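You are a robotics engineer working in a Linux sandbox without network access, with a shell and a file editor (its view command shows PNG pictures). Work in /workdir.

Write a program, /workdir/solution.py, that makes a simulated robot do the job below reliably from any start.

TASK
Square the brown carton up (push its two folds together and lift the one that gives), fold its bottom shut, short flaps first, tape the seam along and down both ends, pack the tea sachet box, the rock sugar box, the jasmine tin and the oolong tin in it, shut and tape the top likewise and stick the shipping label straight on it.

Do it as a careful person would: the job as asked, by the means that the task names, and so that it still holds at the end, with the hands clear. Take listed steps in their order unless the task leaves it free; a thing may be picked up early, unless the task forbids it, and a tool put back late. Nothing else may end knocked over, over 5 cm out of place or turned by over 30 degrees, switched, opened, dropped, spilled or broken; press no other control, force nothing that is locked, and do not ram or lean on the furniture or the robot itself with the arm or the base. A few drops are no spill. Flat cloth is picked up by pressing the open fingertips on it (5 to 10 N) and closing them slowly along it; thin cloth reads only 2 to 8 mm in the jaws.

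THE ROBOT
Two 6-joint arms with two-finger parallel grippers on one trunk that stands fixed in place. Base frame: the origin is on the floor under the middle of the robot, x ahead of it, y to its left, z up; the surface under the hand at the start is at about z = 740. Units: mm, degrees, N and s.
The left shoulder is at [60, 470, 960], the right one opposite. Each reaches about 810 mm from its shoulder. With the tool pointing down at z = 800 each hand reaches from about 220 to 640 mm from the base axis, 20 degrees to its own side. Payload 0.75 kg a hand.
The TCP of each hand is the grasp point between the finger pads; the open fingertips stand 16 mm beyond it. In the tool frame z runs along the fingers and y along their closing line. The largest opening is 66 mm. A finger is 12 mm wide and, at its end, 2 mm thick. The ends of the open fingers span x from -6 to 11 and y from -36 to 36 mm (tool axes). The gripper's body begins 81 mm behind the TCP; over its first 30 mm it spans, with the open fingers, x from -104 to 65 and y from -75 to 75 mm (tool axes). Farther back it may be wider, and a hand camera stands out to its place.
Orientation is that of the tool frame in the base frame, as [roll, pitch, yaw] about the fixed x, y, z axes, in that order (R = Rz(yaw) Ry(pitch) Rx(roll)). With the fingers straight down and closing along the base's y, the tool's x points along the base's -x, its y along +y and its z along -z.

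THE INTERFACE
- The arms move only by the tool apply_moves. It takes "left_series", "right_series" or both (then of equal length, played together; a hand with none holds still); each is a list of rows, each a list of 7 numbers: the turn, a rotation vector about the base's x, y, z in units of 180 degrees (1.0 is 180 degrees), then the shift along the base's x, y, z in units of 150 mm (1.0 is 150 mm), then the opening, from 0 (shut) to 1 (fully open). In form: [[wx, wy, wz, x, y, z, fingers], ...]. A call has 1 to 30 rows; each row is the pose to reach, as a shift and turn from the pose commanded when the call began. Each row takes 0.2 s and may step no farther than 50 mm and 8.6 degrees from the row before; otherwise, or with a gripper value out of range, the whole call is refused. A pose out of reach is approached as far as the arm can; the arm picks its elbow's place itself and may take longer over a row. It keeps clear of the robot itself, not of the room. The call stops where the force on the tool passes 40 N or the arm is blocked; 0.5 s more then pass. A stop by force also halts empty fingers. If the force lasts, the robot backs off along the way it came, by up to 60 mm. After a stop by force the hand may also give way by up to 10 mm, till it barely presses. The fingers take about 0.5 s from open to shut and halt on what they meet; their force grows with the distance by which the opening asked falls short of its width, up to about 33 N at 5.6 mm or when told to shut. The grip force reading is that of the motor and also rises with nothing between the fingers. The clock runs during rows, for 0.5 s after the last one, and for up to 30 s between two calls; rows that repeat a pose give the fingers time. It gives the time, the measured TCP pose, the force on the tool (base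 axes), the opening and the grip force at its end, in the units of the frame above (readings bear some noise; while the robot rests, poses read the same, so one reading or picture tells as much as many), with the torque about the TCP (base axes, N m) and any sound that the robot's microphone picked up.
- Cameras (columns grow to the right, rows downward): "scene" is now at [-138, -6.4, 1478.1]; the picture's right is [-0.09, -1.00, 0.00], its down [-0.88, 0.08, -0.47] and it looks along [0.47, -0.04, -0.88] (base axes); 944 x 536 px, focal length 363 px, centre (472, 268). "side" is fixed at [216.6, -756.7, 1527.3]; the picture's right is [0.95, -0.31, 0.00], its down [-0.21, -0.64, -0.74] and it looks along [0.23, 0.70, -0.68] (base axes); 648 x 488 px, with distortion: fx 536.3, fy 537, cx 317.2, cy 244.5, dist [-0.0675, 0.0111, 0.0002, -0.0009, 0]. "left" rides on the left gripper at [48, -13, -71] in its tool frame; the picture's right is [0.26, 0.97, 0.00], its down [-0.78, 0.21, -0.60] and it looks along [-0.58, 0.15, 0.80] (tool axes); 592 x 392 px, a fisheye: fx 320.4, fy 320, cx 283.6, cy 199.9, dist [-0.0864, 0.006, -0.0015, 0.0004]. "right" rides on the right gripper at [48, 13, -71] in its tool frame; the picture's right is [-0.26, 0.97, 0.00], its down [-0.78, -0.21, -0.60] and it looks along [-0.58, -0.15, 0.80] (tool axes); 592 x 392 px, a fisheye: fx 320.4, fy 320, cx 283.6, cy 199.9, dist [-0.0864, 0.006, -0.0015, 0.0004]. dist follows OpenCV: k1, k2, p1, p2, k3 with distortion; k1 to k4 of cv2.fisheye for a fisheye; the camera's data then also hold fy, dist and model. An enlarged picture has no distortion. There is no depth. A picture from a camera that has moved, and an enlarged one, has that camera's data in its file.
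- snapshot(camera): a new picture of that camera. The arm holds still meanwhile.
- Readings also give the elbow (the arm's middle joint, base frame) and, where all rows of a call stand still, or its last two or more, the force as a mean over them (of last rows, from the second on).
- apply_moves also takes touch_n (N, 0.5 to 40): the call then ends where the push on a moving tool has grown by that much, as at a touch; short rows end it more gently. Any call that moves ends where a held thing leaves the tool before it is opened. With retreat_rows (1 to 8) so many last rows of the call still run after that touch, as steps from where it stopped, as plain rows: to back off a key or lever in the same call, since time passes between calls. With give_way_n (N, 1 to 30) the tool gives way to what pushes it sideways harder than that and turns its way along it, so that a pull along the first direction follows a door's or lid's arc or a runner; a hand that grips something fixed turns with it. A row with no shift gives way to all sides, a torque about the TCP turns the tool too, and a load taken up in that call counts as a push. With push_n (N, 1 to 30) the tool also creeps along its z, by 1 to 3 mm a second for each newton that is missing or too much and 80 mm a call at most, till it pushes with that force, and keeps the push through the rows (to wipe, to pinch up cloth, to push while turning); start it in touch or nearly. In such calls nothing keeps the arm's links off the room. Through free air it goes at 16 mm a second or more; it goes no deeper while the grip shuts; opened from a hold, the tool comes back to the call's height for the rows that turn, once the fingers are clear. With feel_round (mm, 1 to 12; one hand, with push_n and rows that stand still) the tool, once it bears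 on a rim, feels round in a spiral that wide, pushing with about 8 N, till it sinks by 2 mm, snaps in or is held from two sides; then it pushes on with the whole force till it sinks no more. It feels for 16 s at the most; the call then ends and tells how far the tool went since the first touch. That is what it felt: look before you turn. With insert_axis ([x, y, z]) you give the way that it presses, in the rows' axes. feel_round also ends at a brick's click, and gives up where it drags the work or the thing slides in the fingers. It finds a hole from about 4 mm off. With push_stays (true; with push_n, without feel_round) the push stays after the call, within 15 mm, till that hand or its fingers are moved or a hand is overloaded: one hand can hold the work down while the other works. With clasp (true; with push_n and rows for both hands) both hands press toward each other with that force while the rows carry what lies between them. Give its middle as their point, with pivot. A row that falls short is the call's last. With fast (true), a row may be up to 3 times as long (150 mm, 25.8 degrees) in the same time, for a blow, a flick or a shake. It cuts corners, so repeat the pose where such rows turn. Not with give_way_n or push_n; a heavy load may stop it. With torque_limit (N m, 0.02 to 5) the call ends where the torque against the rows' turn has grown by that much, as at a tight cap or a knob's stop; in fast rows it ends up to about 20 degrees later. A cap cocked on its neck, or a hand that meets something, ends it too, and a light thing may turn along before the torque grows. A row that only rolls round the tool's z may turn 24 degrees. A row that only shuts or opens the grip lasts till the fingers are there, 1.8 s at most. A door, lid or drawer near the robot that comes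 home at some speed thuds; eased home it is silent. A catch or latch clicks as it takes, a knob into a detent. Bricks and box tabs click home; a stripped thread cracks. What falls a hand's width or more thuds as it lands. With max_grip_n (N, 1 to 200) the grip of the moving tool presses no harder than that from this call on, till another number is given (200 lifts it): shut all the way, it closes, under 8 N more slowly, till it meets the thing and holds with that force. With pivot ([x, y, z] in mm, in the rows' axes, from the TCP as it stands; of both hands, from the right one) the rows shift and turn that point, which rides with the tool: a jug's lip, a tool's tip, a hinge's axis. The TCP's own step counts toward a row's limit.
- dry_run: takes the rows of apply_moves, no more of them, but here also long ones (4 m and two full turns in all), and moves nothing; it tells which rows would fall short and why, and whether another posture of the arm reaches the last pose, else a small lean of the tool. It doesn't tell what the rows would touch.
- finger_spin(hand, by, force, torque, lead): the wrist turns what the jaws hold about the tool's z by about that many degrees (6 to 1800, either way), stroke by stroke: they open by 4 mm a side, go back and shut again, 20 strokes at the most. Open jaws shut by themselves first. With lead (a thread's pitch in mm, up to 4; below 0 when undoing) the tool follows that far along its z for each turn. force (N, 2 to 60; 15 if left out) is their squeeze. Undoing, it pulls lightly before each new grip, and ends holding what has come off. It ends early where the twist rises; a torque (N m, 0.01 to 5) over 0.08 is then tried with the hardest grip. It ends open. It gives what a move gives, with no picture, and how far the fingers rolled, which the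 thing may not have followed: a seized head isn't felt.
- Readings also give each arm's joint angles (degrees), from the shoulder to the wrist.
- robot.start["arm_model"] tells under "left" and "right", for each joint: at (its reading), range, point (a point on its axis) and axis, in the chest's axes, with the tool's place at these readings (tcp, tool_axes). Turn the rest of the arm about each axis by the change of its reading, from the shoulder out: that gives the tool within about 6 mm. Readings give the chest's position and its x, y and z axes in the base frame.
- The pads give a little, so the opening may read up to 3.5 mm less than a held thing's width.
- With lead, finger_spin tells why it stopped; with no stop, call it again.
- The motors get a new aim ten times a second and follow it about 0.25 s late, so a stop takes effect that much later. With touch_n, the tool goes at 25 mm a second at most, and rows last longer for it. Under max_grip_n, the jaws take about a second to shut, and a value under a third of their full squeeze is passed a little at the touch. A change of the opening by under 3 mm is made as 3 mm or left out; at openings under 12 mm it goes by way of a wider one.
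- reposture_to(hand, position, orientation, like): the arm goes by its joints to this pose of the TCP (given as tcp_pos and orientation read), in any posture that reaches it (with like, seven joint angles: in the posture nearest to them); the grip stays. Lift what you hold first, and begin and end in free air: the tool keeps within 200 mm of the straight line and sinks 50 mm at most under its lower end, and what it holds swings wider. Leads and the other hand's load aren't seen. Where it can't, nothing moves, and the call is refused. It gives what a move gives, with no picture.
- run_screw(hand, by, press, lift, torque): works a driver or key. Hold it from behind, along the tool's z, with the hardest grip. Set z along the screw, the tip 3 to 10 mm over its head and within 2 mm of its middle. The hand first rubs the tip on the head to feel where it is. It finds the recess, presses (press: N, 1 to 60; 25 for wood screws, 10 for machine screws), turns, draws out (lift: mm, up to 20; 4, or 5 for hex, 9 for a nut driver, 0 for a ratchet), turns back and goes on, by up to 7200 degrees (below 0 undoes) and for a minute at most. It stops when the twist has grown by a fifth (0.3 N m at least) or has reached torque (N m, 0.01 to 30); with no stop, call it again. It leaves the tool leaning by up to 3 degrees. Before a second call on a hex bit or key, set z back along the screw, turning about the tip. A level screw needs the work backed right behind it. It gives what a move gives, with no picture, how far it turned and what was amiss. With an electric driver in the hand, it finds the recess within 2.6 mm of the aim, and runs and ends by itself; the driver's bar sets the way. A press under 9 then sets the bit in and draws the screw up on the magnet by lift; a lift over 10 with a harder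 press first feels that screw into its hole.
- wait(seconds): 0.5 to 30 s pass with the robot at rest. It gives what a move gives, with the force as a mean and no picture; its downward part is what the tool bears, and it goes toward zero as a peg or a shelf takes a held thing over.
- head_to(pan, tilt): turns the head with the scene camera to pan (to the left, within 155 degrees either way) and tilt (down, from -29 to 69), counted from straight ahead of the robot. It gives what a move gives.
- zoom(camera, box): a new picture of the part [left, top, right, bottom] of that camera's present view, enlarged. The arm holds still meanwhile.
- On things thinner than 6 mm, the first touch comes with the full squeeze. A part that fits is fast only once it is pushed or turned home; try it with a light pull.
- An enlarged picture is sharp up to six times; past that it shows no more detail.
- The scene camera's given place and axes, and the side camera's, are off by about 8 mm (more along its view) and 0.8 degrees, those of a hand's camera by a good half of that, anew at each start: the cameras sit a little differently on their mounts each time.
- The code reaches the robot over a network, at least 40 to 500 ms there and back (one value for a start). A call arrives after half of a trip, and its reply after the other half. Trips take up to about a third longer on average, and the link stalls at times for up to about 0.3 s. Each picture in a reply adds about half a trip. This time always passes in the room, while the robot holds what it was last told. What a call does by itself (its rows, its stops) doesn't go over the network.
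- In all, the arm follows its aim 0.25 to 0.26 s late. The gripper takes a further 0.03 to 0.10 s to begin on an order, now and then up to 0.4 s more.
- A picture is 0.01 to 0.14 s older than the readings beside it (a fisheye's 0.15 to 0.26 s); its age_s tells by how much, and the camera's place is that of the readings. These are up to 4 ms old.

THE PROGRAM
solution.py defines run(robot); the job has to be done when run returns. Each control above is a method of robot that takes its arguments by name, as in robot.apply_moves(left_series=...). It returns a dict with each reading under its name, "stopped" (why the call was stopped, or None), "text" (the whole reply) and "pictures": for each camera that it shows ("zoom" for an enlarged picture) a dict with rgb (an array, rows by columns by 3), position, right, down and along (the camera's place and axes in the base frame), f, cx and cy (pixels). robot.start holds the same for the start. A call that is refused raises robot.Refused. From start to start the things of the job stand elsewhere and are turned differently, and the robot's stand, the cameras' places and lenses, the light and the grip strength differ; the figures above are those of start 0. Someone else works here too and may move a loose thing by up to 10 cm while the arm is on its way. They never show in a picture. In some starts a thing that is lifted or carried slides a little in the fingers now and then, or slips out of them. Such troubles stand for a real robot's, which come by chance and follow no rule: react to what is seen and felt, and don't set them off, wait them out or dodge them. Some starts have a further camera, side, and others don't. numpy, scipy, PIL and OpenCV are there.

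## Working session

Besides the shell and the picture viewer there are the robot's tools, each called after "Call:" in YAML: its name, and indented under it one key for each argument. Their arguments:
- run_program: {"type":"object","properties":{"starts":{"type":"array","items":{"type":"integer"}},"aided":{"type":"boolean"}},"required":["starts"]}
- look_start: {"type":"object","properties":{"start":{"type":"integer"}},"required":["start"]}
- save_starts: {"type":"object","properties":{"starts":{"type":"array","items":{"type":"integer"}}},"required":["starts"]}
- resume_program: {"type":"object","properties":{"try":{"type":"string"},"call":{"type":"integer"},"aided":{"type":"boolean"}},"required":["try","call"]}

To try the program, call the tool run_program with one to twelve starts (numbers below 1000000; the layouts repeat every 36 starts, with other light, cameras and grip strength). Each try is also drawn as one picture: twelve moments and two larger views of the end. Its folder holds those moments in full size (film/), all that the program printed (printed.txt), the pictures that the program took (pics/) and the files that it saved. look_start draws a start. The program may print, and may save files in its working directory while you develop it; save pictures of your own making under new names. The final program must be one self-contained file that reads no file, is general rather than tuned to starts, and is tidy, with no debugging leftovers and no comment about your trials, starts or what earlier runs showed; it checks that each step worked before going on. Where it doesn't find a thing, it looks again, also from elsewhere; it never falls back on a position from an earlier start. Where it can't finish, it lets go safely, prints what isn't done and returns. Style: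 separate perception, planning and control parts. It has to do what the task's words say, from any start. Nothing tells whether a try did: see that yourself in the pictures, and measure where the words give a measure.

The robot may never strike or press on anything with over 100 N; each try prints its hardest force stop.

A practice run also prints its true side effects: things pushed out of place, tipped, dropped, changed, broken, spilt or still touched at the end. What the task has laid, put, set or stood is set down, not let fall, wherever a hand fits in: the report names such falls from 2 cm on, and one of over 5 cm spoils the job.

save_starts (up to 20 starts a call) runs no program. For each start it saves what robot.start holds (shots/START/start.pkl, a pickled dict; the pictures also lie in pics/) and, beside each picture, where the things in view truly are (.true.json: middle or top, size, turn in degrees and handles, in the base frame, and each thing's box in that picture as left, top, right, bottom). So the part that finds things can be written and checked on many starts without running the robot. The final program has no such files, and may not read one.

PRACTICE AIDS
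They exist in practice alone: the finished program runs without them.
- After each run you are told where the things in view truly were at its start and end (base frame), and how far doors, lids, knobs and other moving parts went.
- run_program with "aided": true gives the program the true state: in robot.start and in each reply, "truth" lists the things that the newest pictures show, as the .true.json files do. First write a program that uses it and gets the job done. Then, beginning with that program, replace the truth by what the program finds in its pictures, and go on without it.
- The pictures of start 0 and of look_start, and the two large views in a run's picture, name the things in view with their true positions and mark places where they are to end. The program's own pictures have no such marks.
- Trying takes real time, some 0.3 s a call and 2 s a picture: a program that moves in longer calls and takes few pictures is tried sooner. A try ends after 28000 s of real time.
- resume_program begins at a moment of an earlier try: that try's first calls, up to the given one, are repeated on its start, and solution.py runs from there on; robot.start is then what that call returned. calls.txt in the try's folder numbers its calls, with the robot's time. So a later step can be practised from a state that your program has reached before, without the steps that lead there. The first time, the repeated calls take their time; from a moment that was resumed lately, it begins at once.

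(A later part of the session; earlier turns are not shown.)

```bash
cd /workdir; grep -E "^\s+\[(30[0-9]|31[0-3])\]" runs/099_start3/moves.txt | cut -c1-200; for s in 0 1 2 4 13 18 21 26 30 31 34; do echo "== $s"; grep -E "push h" runs/099_start$s/log.txt | tr '\n' ' '; echo; grep push_ runs/099_start$s/sq.txt | cut -c1-80; done
```

```text
  [301] raise_fold<square_up | l p(431,136,749) miss(6,6,-1) r1 F(-0,-2,4) w7.6 | r p(336,-103,899) miss(-0,-5,-2) r0 F(-3,-4,-1) w5.9
  [302] raise_fold<square_up | r p(339,-90,882) miss(6,7,18) r3 F(-3,-4,-1) w5.9
  [303] raise_fold<square_up | l p(452,190,752) miss(2,-1,1) r0 F(1,-0,-2) w7.6
  [304] raise_fold<square_up | l p(465,210,903) miss(-4,-2,-0) r1 F(-1,-0,-3) w7.6
  [305] raise_fold<square_up | r p(378,10,815) miss(7,18,28) r5 F(-3,-5,-0) w5.9
  [307] raise_fold<square_up | r p(343,-94,911) miss(-2,-2,-3) r0 F(3,3,-0) w5.9
  [308] raise_fold<square_up | r p(343,-95,970) miss(-2,-1,-2) r0 F(-1,0,-2) w5.9
  [311] travel<park | l p(299,469,1057) miss(-1,1,1) r0 F(3,-0,2) w7.6
  [313] travel<park | r p(298,-470,1058) miss(0,-0,0) r0 F(3,0,2) w5.9
== 0
  [248] push h6.5 OK 
[244] push_ ff8 R14.6/13.1 L7.0 gap361.6 miss-1.6 FR(-5,-3) FL(5,4)
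[245] push_ ff16 R16.7/13.1 L7.2 gap361.3 miss-2.0 FR(-13,-2) FL(14,-3)
[246] push_ ff24 R17.3/13.1 L7.7 gap361.3 miss-2.0 FR(-23,-2) FL(22,-3)
[247] push_ ff30 R18.7/13.1 L8.0 gap361.1 miss-2.2 FR(-29,-1) FL(30,-2)
[248] push_ ff30 R81.3/54.4 L8.8 gap342.5 miss-16.4 FR(-29,12) FL(32,-3)
== 1
  [227] push h6.5 OK 
[223] push_ ff8 R11.4/10.9 L3.6 gap362.5 miss-1.5 FR(-5,-2) FL(3,-1)
[224] push_ ff16 R12.6/10.9 L3.7 gap362.4 miss-1.5 FR(-12,-4) FL(12,-4)
[225] push_ ff24 R13.4/10.9 L4.4 gap362.1 miss-1.7 FR(-21,-3) FL(20,-4)
[226] push_ ff32 R15.2/10.9 L5.1 gap361.3 miss-2.2 FR(-29,-2) FL(29,-3)
[227] push_ ff32 R76.2/52.3 L6.3 gap344.6 miss-13.4 FR(-30,10) FL(30,-4)
== 2
  [315] push h6.5 slipped   [365] push h5.8 OK 
[313] push_ ff8 R14.2/9.0 L1.6 gap354.0 miss-4.1 FR(1,-3) FL(-1,-2)
[314] push_ ff16 R16.5/9.0 L5.1 gap339.3 miss-10.9 FR(-0,-3) FL(-1,-1)
[315] push_ ff0 R36.9/34.0 L28.5 gap397.8 miss-1.4 FR(1,-2) FL(-2,-1)
[361] push_ ff8 R11.0/8.3 L1.5 gap359.9 miss-1.2 FR(-6,-2) FL(7,-0)
[362] push_ ff16 R12.0/8.3 L1.6 gap359.5 miss-0.9 FR(-14,-2) FL(15,-2)
[363] push_ ff24 R12.9/8.3 L1.5 gap359.5 miss-1.1 FR(-22,-2) FL(23,-2)
[364] push_ ff30 R13.1/8.3 L2.4 gap359.3 miss-1.2 FR(-30,-1) FL(30,-2)
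[365] push_ ff30 R74.3/49.6 L3.2 gap342.3 miss-12.2 FR(-29,9) FL(31,-3)
== 4
  [217] push h6.5 OK 
[214] push_ ff8 R14.2/12.7 L5.9 gap360.4 miss-0.3 FR(-7,-3) FL(13,6)
[215] push_ ff16 R15.0/12.7 L7.5 gap360.3 miss1.4 FR(-18,-3) FL(21,2)
[216] push_ ff24 R15.8/12.7 L8.4 gap359.8 miss2.3 FR(-27,-1) FL(30,1)
[217] push_ ff24 R74.2/54.0 L8.5 gap344.2 miss-7.1 FR(-29,9) FL(33,0)
== 13
  [255] push h6.5 slipped   [302] push h5.8 OK 
[253] push_ ff8 R14.3/10.8 L4.3 gap357.7 miss-2.0 FR(1,-2) FL(-2,-1)
[254] push_ ff16 R20.2/10.8 L5.6 gap337.3 miss-12.7 FR(0,-1) FL(2,-1)
[255] push_ ff0 R36.5/35.8 L28.7 gap401.1 miss-0.9 FR(1,-3) FL(-2,-2)
[299] push_ ff8 R11.0/10.1 L4.0 gap359.8 miss-0.1 FR(-7,-3) FL(14,12)
[300] push_ ff16 R12.5/10.1 L4.1 gap359.7 miss0.1 FR(-16,-2) FL(23,12)
[301] push_ ff24 R14.0/10.1 L3.9 gap359.3 miss0.6 FR(-27,-2) FL(28,2)
[302] push_ ff24 R68.2/51.5 L4.0 gap345.7 miss-7.4 FR(-28,8) FL(31,4)
== 18
  [231] push h6.5 OK 
[227] push_ ff8 R15.6/13.6 L5.6 gap363.5 miss-1.1 FR(-7,-3) FL(5,1)
[228] push_ ff16 R17.4/13.6 L5.6 gap363.2 miss-1.1 FR(-14,-3) FL(14,2)
[229] push_ ff24 R18.1/13.6 L5.7 gap362.8 miss-2.0 FR(-24,-3) FL(21,-1)
[230] push_ ff30 R19.6/13.6 L6.2 gap362.4 miss-3.0 FR(-30,-2) FL(29,-1)
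[231] push_ ff30 R82.9/55.0 L6.6 gap343.3 miss-24.3 FR(-23,7) FL(26,-2)
== 21
  [255] push h6.5 OK 
[251] push_ ff8 R11.3/10.2 L2.8 gap361.5 miss-0.8 FR(-6,-2) FL(4,0)
[252] push_ ff16 R12.6/10.2 L3.0 gap361.3 miss-1.6 FR(-14,-3) FL(15,-2)
[253] push_ ff24 R13.5/10.2 L3.7 gap361.0 miss-1.9 FR(-23,-2) FL(21,-2)
[254] push_ ff30 R15.2/10.2 L3.8 gap360.5 miss-2.3 FR(-29,-2) FL(30,-2)
[255] push_ ff30 R75.0/51.5 L4.7 gap343.9 miss-12.9 FR(-28,9) FL(29,-3)
== 26
  [185] push h6.5 OK 
[181] push_ ff8 R15.5/13.1 L6.7 gap363.4 miss-0.6 FR(-8,-3) FL(4,3)
[182] push_ ff16 R17.0/13.1 L6.8 gap362.8 miss-1.2 FR(-16,-3) FL(13,2)
[183] push_ ff24 R19.5/13.1 L7.5 gap362.6 miss-1.4 FR(-24,-1) FL(24,-3)
[184] push_ ff28 R20.3/13.1 L7.7 gap362.3 miss-2.1 FR(-27,-2) FL(28,-3)
[185] push_ ff28 R80.3/54.5 L8.2 gap344.3 miss-15.0 FR(-27,9) FL(29,-3)
== 30
  [267] push h6.5 slipped   [319] push h5.8 OK 
[265] push_ ff8 R8.2/6.2 L0.4 gap364.3 miss-0.4 FR(-6,-3) FL(9,1)
[266] push_ ff16 R12.6/6.2 L5.2 gap340.3 miss-10.0 FR(-0,-2) FL(0,-2)
[267] push_ ff0 R31.7/31.2 L22.0 gap402.4 miss-0.6 FR(2,-2) FL(-3,-3)
[315] push_ ff8 R6.3/5.5 L-0.4 gap364.1 miss-0.5 FR(-4,-4) FL(6,4)
[316] push_ ff16 R7.9/5.5 L-0.1 gap364.0 miss-0.3 FR(-13,-3) FL(12,-2)
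[317] push_ ff24 R8.9/5.5 L0.9 gap363.0 miss-0.4 FR(-23,-2) FL(24,-1)
[318] push_ ff29 R9.7/5.5 L1.4 gap362.8 miss-0.1 FR(-29,-2) FL(29,-2)
[319] push_ ff29 R65.0/46.9 L2.4 gap348.7 miss-8.0 FR(-27,8) FL(30,-3)
== 31
  [199] push h6.5 OK 
[195] push_ ff8 R11.6/10.6 L5.0 gap362.3 miss-0.7 FR(-8,-4) FL(3,4)
[196] push_ ff16 R12.7/10.6 L5.2 gap361.8 miss-1.4 FR(-14,-3) FL(16,-2)
[197] push_ ff24 R13.4/10.6 L5.4 gap361.3 miss-2.0 FR(-22,-3) FL(21,-1)
[198] push_ ff31 R15.6/10.6 L6.0 gap361.3 miss-2.4 FR(-30,-1) FL(30,-2)
[199] push_ ff31 R71.3/52.0 L6.7 gap346.4 miss-17.9 FR(-26,8) FL(27,-2)
== 34
grep: runs/099_start34/sq.txt: No such file or directory
```

```bash
cd /workdir; sed -n '/== 6/,$p' runs/099_start4/log.txt | cut -c1-230 | head -40; grep -E "splay" runs/099_start{4,2,13,21,31,30,18}/moves.txt | cut -c1-210
```

```text
== 6 turn the carton upright done, ck 508, t 0 cpu 20
  [510] see carton (353,-17,93,1,3,4,17,0,844) 0.86/1950 n1 err(1,-0) y0.1 LTF:2 RTF:1 RW:89
  [510] place (340,25,134) wish 0/2 rate 1.00 footing 12 cpu 0
  [522] see carton (353,-17,93,1,3,4,18,1,844) 0.70/3055 n3 err(0,-0) y0.3 BTF:1 BW:91 FTF:1 LBF:90 LTF:2 LW:89 RBF:90 RTF:1 RW:89
  [537] see carton (341,26,133,-2,2,4,0,-1,844) 0.78/2245 n1 err(2,-1) y-0.3 LTF:0
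  [551] see carton (341,26,134,-2,2,4,0,-1,844) 0.70/3535 n3 err(2,-1) y-0.4 BBF:90 BTF:1 BW:91 FBF:90 FTF:1 LTF:0 LW:89 RTF:0 RW:89
  [561] see carton (377,60,129,-2,1,-5,-46,-2,844) 0.68/2195 n1 err(2,0) y0.1 FTF:-8 LTF:0 LW:89
  [561] TROUBLE a long flap is not bent out @ persist:2126 splay:2474
  [561]  | l p(296,471,1053) miss(2,-1,4) r0 F(2,0,0) w66.0 | r p(297,-469,1055) miss(1,-1,3) r0 F(3,0,1) w66.0
  [569] see carton (377,60,129,-2,1,-5,-46,-2,844) 0.68/2195 n1 err(2,0) y0.2 FTF:-8 LTF:0 LW:89
  [569] place (340,25,134) wish 0/2 rate 1.00 footing 12 cpu 0
  [575] see carton (377,60,129,-2,1,-5,-46,-1,844) 0.63/3105 n2 err(1,0) y-0.1 BBF:90 BTF:-44 BW:91 FBF:90 FTF:-8 LTF:0 RBF:90 RTF:0 RW:89
  [584] see carton (340,25,133,-2,1,-5,-45,-2,844) 0.67/2030 n1 err(2,0) y0.7 FTF:-8 LTF:0
  [598] see carton (341,25,134,-2,1,-5,-45,-2,844) 0.61/3200 n3 err(2,-0) y0.4 BBF:90 BTF:-44 BW:91 FBF:90 FTF:-8 LTF:0 LW:89 RTF:0 RW:89
  [608] see carton (397,73,131,-3,2,-91,-45,-1,844) 0.66/2100 n1 err(3,0) y0.6 FTF:-7 LTF:0 LW:89
== 7 open its top wide done, ck 608, t 0 cpu 34
  [610] see carton (397,73,131,-3,2,-91,-44,-1,844) 0.67/2170 n1 err(2,0) y0.4 FTF:-7 LTF:0 LW:89
  [613] place (340,25,134) wish 0/1 rate 1.00 footing 12 cpu 0
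  [619] see carton (397,73,131,-3,2,-91,-44,-1,844) 0.57/2840 n2 err(2,0) y0.3 BBF:90 BTF:-44 BW:91 FBF:90 FTF:-7 LTF:0 RBF:90 RTF:0 RW:89
  [628] see carton (339,25,134,-2,2,-100,-43,-2,844) 0.68/2270 n1 err(2,1) y0.3 FTF:-7 LTF:0
  [634] see carton (339,25,134,-2,2,-100,-43,-1,844) 0.58/2990 n2 err(2,1) y0.0 BBF:90 BTF:-43 BW:91 FBF:90 FTF:-7 LTF:0 RBF:90 RTF:0 RW:89
  [638] see carton (339,26,134,-2,2,-100,-43,-2,844) 0.68/2170 n1 err(2,2) y-0.2 BBF:90 BTF:-43 BW:91 FBF:90 FTF:-7 LTF:0 RBF:90 RTF:0 RW:89
   !! [662] STOP stopped in row 13 (left hand): the force on the tool passed its limit at 51 N (the readings are from after the
  [662] TROUBLE stopped in row 13 (left hand): the force on the tool passed its limit at 51 N (the readings are from @ persist:2126 pack:2486 put_in:2513
  [662]  | l p(336,23,823) miss(0,0,0) r0 F(-3,5,-0) w53.1 | r p(316,-97,873) miss(0,0,0) r0 F(0,-1,3) w2.3
  [673] see carton (346,29,132,-3,1,-100,-42,-2,844) 0.59/1950 n1 err(2,2) y0.5 LTF:0
  [682] see carton (346,27,132,-3,1,-100,-42,-1,844) 0.57/2905 n2 err(1,2) y-0.3 BBF:90 BTF:-42 BW:91 FBF:90 FTF:65 LTF:0 RBF:90 RTF:0 RW:89
  [686] see carton (346,28,132,-3,2,-100,-42,-1,844) 0.57/1845 n1 err(1,3) y-0.1 BBF:90 BTF:-42 BW:91 FBF:90 FTF:65 LTF:0 RBF:90 RTF:0 RW:89
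   !! [709] heard: crack
   !! [709] STOP stopped in row 2 (left hand): the force on the tool passed its limit at 48 N (the readings are from after the 
  [709] TROUBLE stopped in row 2 (left hand): the force on the tool passed its limit at 48 N (the readings are from  @ persist:2126 pack:2486 put_in:2510 put_down:2184
  [709]  | l p(332,39,846) miss(0,0,0) r0 F(-2,1,5) w49.8 | r p(321,-97,873) miss(0,0,0) r0 F(-2,-2,5) w2.3
  [722] see carton (351,26,132,-3,2,-100,-42,-1,844) 0.61/2025 n1 err(1,3) y-0.7 LTF:0
  [726] see rock suga (389,46,766) 0.55/315 n3 err(-61,-4,102) y3 t7
  [732] see carton (351,26,132,-3,2,-100,-42,-1,844) 0.60/2985 n2 err(1,2) y-0.8 BBF:90 BTF:-42 BW:91 FBF:90 FTF:86 LTF:0 RBF:90 RTF:0 RW:89
  [736] see carton (351,26,132,-3,2,-100,-42,-1,844) 0.60/1940 n1 err(1,2) y-0.6 BBF:90 BTF:-42 BW:91 FBF:90 FTF:86 LTF:0 RBF:90 RTF:0 RW:89
   !! [760] STOP stopped in row 3 (left hand): the force on the tool passed its limit at 52 N (the readings are from after the 
  [760] TROUBLE stopped in row 3 (left hand): the force on the tool passed its limit at 52 N (the readings are from  @ persist:2126 pack:2486 put_in:2510 put_down:2183
  [760]  | l p(330,-3,880) miss(0,0,0) r0 F(0,-1,4) w53.5 | r p(325,-96,872) miss(0,0,0) r0 F(-1,-1,3) w2.3
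   !! [766] heard: thud
runs/099_start4/moves.txt:  [552] splay<persist | l p(373,73,899) miss(-2,0,0) r1 F(1,-1,1) w66.0 | r p(310,-24,897) miss(1,2,2) r1 F(1,1,0) w66.0
runs/099_start4/moves.txt:  [554] splay<persist | l p(396,97,957) miss(0,-0,-3) r0 F(0,0,-2) w66.0 | r p(288,-45,957) miss(-3,-0,-3) r1 F(-0,2,-2) w66.0
runs/099_start4/moves.txt:  [599] splay<persist | l p(370,72,899) miss(0,0,-0) r1 F(0,-1,1) w66.0 | r p(312,-23,898) miss(-1,1,1) r0 F(-0,1,1) w66.0
runs/099_start4/moves.txt:  [601] splay<persist | l p(397,98,955) miss(-1,-2,-1) r1 F(-0,1,-2) w66.0 | r p(283,-45,958) miss(2,-1,-4) r1 F(-0,1,-3) w66.0
runs/099_start2/moves.txt:  [710] splay<persist | l p(367,72,902) miss(1,-0,-3) r0 F(0,-1,2) w65.9 | r p(310,-24,900) miss(0,-0,-1) r0 F(0,1,2) w65.9
runs/099_start2/moves.txt:  [712] splay<persist | l p(395,98,956) miss(-1,-2,-2) r0 F(0,1,-1) w65.9 | r p(285,-48,955) miss(0,0,-1) r0 F(-0,-1,-3) w65.9
runs/099_start13/moves.txt:  [780] splay<persist | l p(370,73,896) miss(-1,1,3) r1 F(1,-2,2) w66.0 | r p(309,-20,898) miss(1,-0,1) r1 F(0,0,1) w66.0
runs/099_start13/moves.txt:  [782] splay<persist | l p(395,98,956) miss(-1,-0,-2) r0 F(-0,1,-3) w66.0 | r p(283,-46,954) miss(1,1,-0) r0 F(1,-0,-2) w66.0
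runs/099_start21/moves.txt:  [617] splay<persist | l p(398,92,900) miss(0,-3,-1) r0 F(1,-2,2) w65.9 | r p(334,-5,900) miss(4,1,-1) r1 F(0,0,1) w65.9
runs/099_start21/moves.txt:  [619] splay<persist | l p(425,111,953) miss(0,2,1) r0 F(0,-0,-2) w65.9 | r p(314,-28,955) miss(-2,1,-1) r0 F(-1,-1,-2) w65.9
runs/099_start31/moves.txt:  [530] splay<persist | l p(370,73,904) miss(1,1,-5) r1 F(0,1,2) w66.1 | r p(310,-20,899) miss(1,-0,0) r0 F(1,1,2) w66.1
runs/099_start31/moves.txt:  [532] splay<persist | l p(397,97,955) miss(-1,1,-1) r1 F(1,-1,-3) w66.1 | r p(286,-44,955) miss(-2,0,-1) r0 F(-0,0,-2) w66.1
runs/099_start18/moves.txt:  [599] splay<persist | l p(365,71,899) miss(3,-1,0) r1 F(1,-1,2) w65.9 | r p(309,-23,898) miss(0,-2,1) r0 F(0,1,1) w65.9
runs/099_start18/moves.txt:  [601] splay<persist | l p(395,96,955) miss(-2,-2,-1) r1 F(-0,1,-2) w65.9 | r p(285,-52,954) miss(-1,3,-0) r0 F(-0,-0,-2) w65.9
```

```bash
cd /workdir; cat src/d_shapes.py | sed -n 1,132p; sed -n '/== 4/,$p' runs/099_start1/log.txt | cut -c1-200 | head -30; cat tmp/w.py tmp/tp.py
```

```text
# ======================================================================================
# Perception: the shapes of the things
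# ======================================================================================

CARTON, GUN, FEEDER, LEAFLET, LABEL = 'carton', 'tape gun', 'label feeder', 'leaflet', 'label'
Kind = namedtuple('Kind', 'half paint round')
TEA, SUGAR, JASMINE, OOLONG = 'tea sachet box', 'rock sugar box', 'jasmine tin', 'oolong tin'
GOODS = {TEA: Kind(vec(55, 27.5, 21), 'purple', False), SUGAR: Kind(vec(47.5, 25, 18), 'yellow', False),
         JASMINE: Kind(vec(27.5, 27.5, 21), 'green', True), OOLONG: Kind(vec(27.5, 27.5, 21), 'red', True)}

# The tape gun lies on its side, with x toward its nose and z up.
GUN_HEIGHT = 29.0
GUN_ROLLER, GUN_NOSE = vec(141.5, -50.5, 0), vec(141.5, -50.5, -GUN_HEIGHT)
GUN_PARTS = [block((-14, -42.5, -24), (91, 62.5, 24), 'orange', round=True),
             block((-150.5, -27.5, -14.5), (-24, -8.5, 14.5), 'red'),
             block((129.5, -62.5, -26), (153.5, -38.5, 26), round=True)]

# The feeder's x is the way that its label points, away from the end that stands out.
LABEL_HALF, LABEL_HEIGHT = vec(57, 38, 0.3), 75.0
FEEDER_PARTS = [block((-24, -59, 0), (84, 59, 73), 'dark'),
                Block(Z * LABEL_HEIGHT, np.eye(3), LABEL_HALF, 'white')]

LONG, SHORT, WALL, FLAP, BOARD = 223.5, 153.5, 101.0, 75.0, 3.5
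ON_FLAPS, UPRIGHT = TABLE + 177, TABLE + 104  # the height of the long flaps' creases
FLOOR = TABLE + 8
FLAT = 1.0  # how far the flat carton is opened

TABLE_TOP = block((100, -900, 600), (1100, 900, TABLE + 2 * BOARD))
STAND = [block((-400, -700, TABLE + 25), (PLATFORM_EDGE, 700, PLATFORM_TOP)),
         *[block(shoulder(hand) - vec(85, 85, 130), shoulder(hand) + vec(85, 85, 50), round=True) for hand in HANDS]]


def placed(pose, parts):
    return [pose.place(part) for part in parts]


def lying(x, y, yaw, z=TABLE):
    return Pose(vec(x, y, z), rot(Z, yaw))


def attitudes(kind):
    """The ways in which one of the goods can lie, the upright one first."""
    return [np.eye(3), rot(X, 90)] + ([] if kind.round else [rot(Y, 90)])


def resting(kind, attitude, x, y, yaw, floor=TABLE):
    return Block(vec(x, y, floor + np.abs(attitude[2]) @ kind.half), rot(Z, yaw) @ attitude, *kind)


def panel(start, end, middle, half):
    """A board from start to end that reaches to both sides along middle."""
    return Block((start + end) / 2, frame(np.cross(end - start, middle), end - start),
                 vec(np.linalg.norm(end - start) / 2, half, BOARD / 2), 'card')


class Tube(namedtuple('Tube', 'x y yaw opened')):
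    """The carton lying on a long wall with its flaps out. Flat, it reaches out to the right of that wall."""

    @property
    def left(self):
        return toward(self.yaw + 90)

    def at(self, left, up=0):
        return vec(self.x, self.y, TABLE + up) + self.left * left

    def folds(self):
        return {LEFT: self.at(110), RIGHT: self.at(-110 - 150 * cos(self.opened), 150 * sin(self.opened))}

    def pose(self):
        """Its middle, with x to the left, y up and z from the bottom flaps to the top ones."""
        return Pose(self.at(-75 * cos(self.opened), BOARD + 75 * sin(self.opened)), frame(toward(self.yaw), self.left))

    def blocks(self):
        lean = -self.left * cos(self.opened) + Z * sin(self.opened)
        corners = [self.at(110, BOARD), self.at(-110, BOARD)]
        corners += [corners[1] + 150 * lean, corners[0] + 150 * lean]
        parts = []
        for a, b in zip(corners, corners[1:] + corners[:1]):
            inset, out = 2 * unit(b - a), np.cross(toward(self.yaw), unit(b - a)) * BOARD / 2
            parts.append(panel(a + inset + out, b - inset + out, toward(self.yaw), WALL / 2 + FLAP))
        return parts


def is_flat(thing):
    return isinstance(thing, Tube) and thing.opened == FLAT


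class Box(namedtuple('Box', 'x y yaw left right far near skew rim', defaults=(0, 0, 0, 0, 0, ON_FLAPS))):
    """The standing carton: its middle, its seam's heading, how far each upper flap is folded in,
    how far its corners are out of square, and its height."""

    @property
    def along(self):
        return toward(self.yaw)

    @property
    def across(self):
        return toward(self.yaw - 90 + self.skew)

    @property
    def flaps(self):
        return vec(*self[3:7])

    def at(self, along=0, across=0, up=0):
        """A point reckoned from the middle of the shut top: toward the left end, toward the far side, and up."""
        return vec(self.x, self.y, self.rim + 2 + up) + self.along * along + self.across * across

    def local(self, point):
        return np.array([self.along, self.across, Z]) @ (point - self.at())

    def on_long_flap(self, hand, angle, reach, off=0, along=0):
        """A point off the outer face of the long flap on a hand's side (the far one is the left hand's)."""
        out = SHORT / 2 - reach * sin(angle) + off * cos(angle)
        return self.at(along, OUTWARD[hand] * out, reach * cos(angle) + off * sin(angle) - 2)

    def folded(self, left, right, far, near):
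        return self._replace(left=left, right=right, far=far, near=near)

    def creases(self):
        """For each flap, the middle of its crease and the axis that it folds in about."""
        return [(self.at(LONG / 2, 0, -6), self.across), (self.at(-LONG / 2, 0, -6), -self.across),
                (self.at(0, SHORT / 2, -2), -self.along), (self.at(0, -SHORT / 2, -2), self.along)]

    def blocks(self):
        """The four walls, then their flaps."""
        walls, flaps = [], []
        for (crease, side), width, angle in zip(self.creases(), (SHORT, SHORT, LONG, LONG), self.flaps):
            walls.append(panel(at_height(crease, TABLE), crease, side, (width + BOARD) / 2))
            flaps.append(panel(crease, crease + FLAP * rot(side, angle) @ Z, side, (width - BOARD) / 2 - 1))
        return walls + flaps
== 4 fold its bottom shut done, ck 336, t 0 cpu 10
  [338] see carton (348,-12,142,88,89,50,49,-4,917) 0.84/2565 n1 err(-4,2) y-0.2 FBF:51
   !! [357] STOP stopped in row 10 (right hand): the held thing left the tool; the commanded pose is now the measured one
  [357] TROUBLE stopped in row 10 (right hand): the held thing left the tool; the commanded pose is now the measured @ persist:2126 tape:2605 take_gun:2555
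  [357]  | l p(296,471,1057) miss(0,0,0) r0 F(0,-0,0) w6.8 | r p(611,-595,1060) miss(0,0,0) r0 F(0,0,-2) w0.0
  [369] see carton (348,-12,142,88,89,50,49,-4,917) 0.84/2570 n1 err(-5,2) y-0.2 FBF:51
  [379] TROUBLE there is no room for the arms @ persist:2126 tape:2605 take_gun:2546 approach:2065
  [379]  | l p(298,468,1058) miss(1,2,-0) r0 F(0,0,1) w20.7 | r p(519,-575,857) miss(0,1,0) r0 F(-4,1,-1) w50.0
  [391] see carton (348,-12,142,88,89,50,49,-4,917) 0.84/2575 n1 err(-4,1) y-0.2 FBF:51
  [392] TROUBLE there is no room for the arms @ persist:2126 tape:2605 take_gun:2546 approach:2065
  [392]  | l p(300,472,1055) miss(-1,-2,2) r0 F(1,0,0) w34.7 | r p(300,-470,1058) miss(-2,-0,-0) r0 F(3,0,2) w63.9
GAVE UP tape the bottom there is no room for the arms
import sys, glob, pickle, time, numpy as np
for f in sorted(glob.glob('/workdir/src/[a-y]_*.py')): exec(compile(open(f).read(), f, 'exec'))
np.set_printoptions(precision=0, suppress=True, linewidth=200)
def iv(v): return '(' + ','.join('%.0f' % x for x in v) + ')'
WORLDS = pickle.load(open('/workdir/tmp/worlds.pkl', 'rb'))
def world(s):
    w = WORLDS[s]
    return World({LEAFLET: Block(*w['leaf']) if w['leaf'] else Block(vec(770, 40, 843), frame(vec(-cos(30), 0, sin(30)), Z), vec(145, 250, 60)), GUN: lying(*w['gun'], 769), FEEDER: lying(*w['feeder'])}, w['table'])
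def why(way, blocks):
    out = []
    sp = Space(way.hand, blocks, load=way.load)
    for run, room in tracks(way.hand, way.goals):
        if run[0][0][4] * way.bend < 0: continue
        gaps = [sp.clearance(q, g.opening) for q, g in run]; k = int(np.argmin(gaps)); b = arm_balls(way.hand, run[k][0], run[k][1].opening, way.load)
        who = int(np.argmin([(p.distance(b[:, :3]) - b[:, 3]).min() for p in blocks]))
        out.append('room %.0f gap %.0f@%d/%d blk%d' % (room, gaps[k], k, len(run), who))
    return way.hand[0] + ': ' + (' | '.join(out) or 'no track')
exec(open('tmp/w.py').read())
import sys, time
for s in range(int(sys.argv[1]), 36, 2):
    W = world(s); blocks = W.blocks(CARTON, *GOODS); box = Box(350, 0, 142, 88, 88, 53, 45, 0, UPRIGHT); t0 = time.process_time(); out = []
    for slant in (142, 134):
        ok = next((p for p in safe_places(W, box, WORK_PLACES)[:40] if rate_all(taping_ways(p, slant), blocks) > 0.6), None)
        out.append(ok and iv(ok[:3]))
        if ok: break
    print(s, out, 'feeder', iv(W[FEEDER].p[:2]), int(heading(W[FEEDER].R[:, 0])), 'leaflet', iv(W[LEAFLET].p[:2]), '%.0f' % (time.process_time() - t0), flush=True)
```

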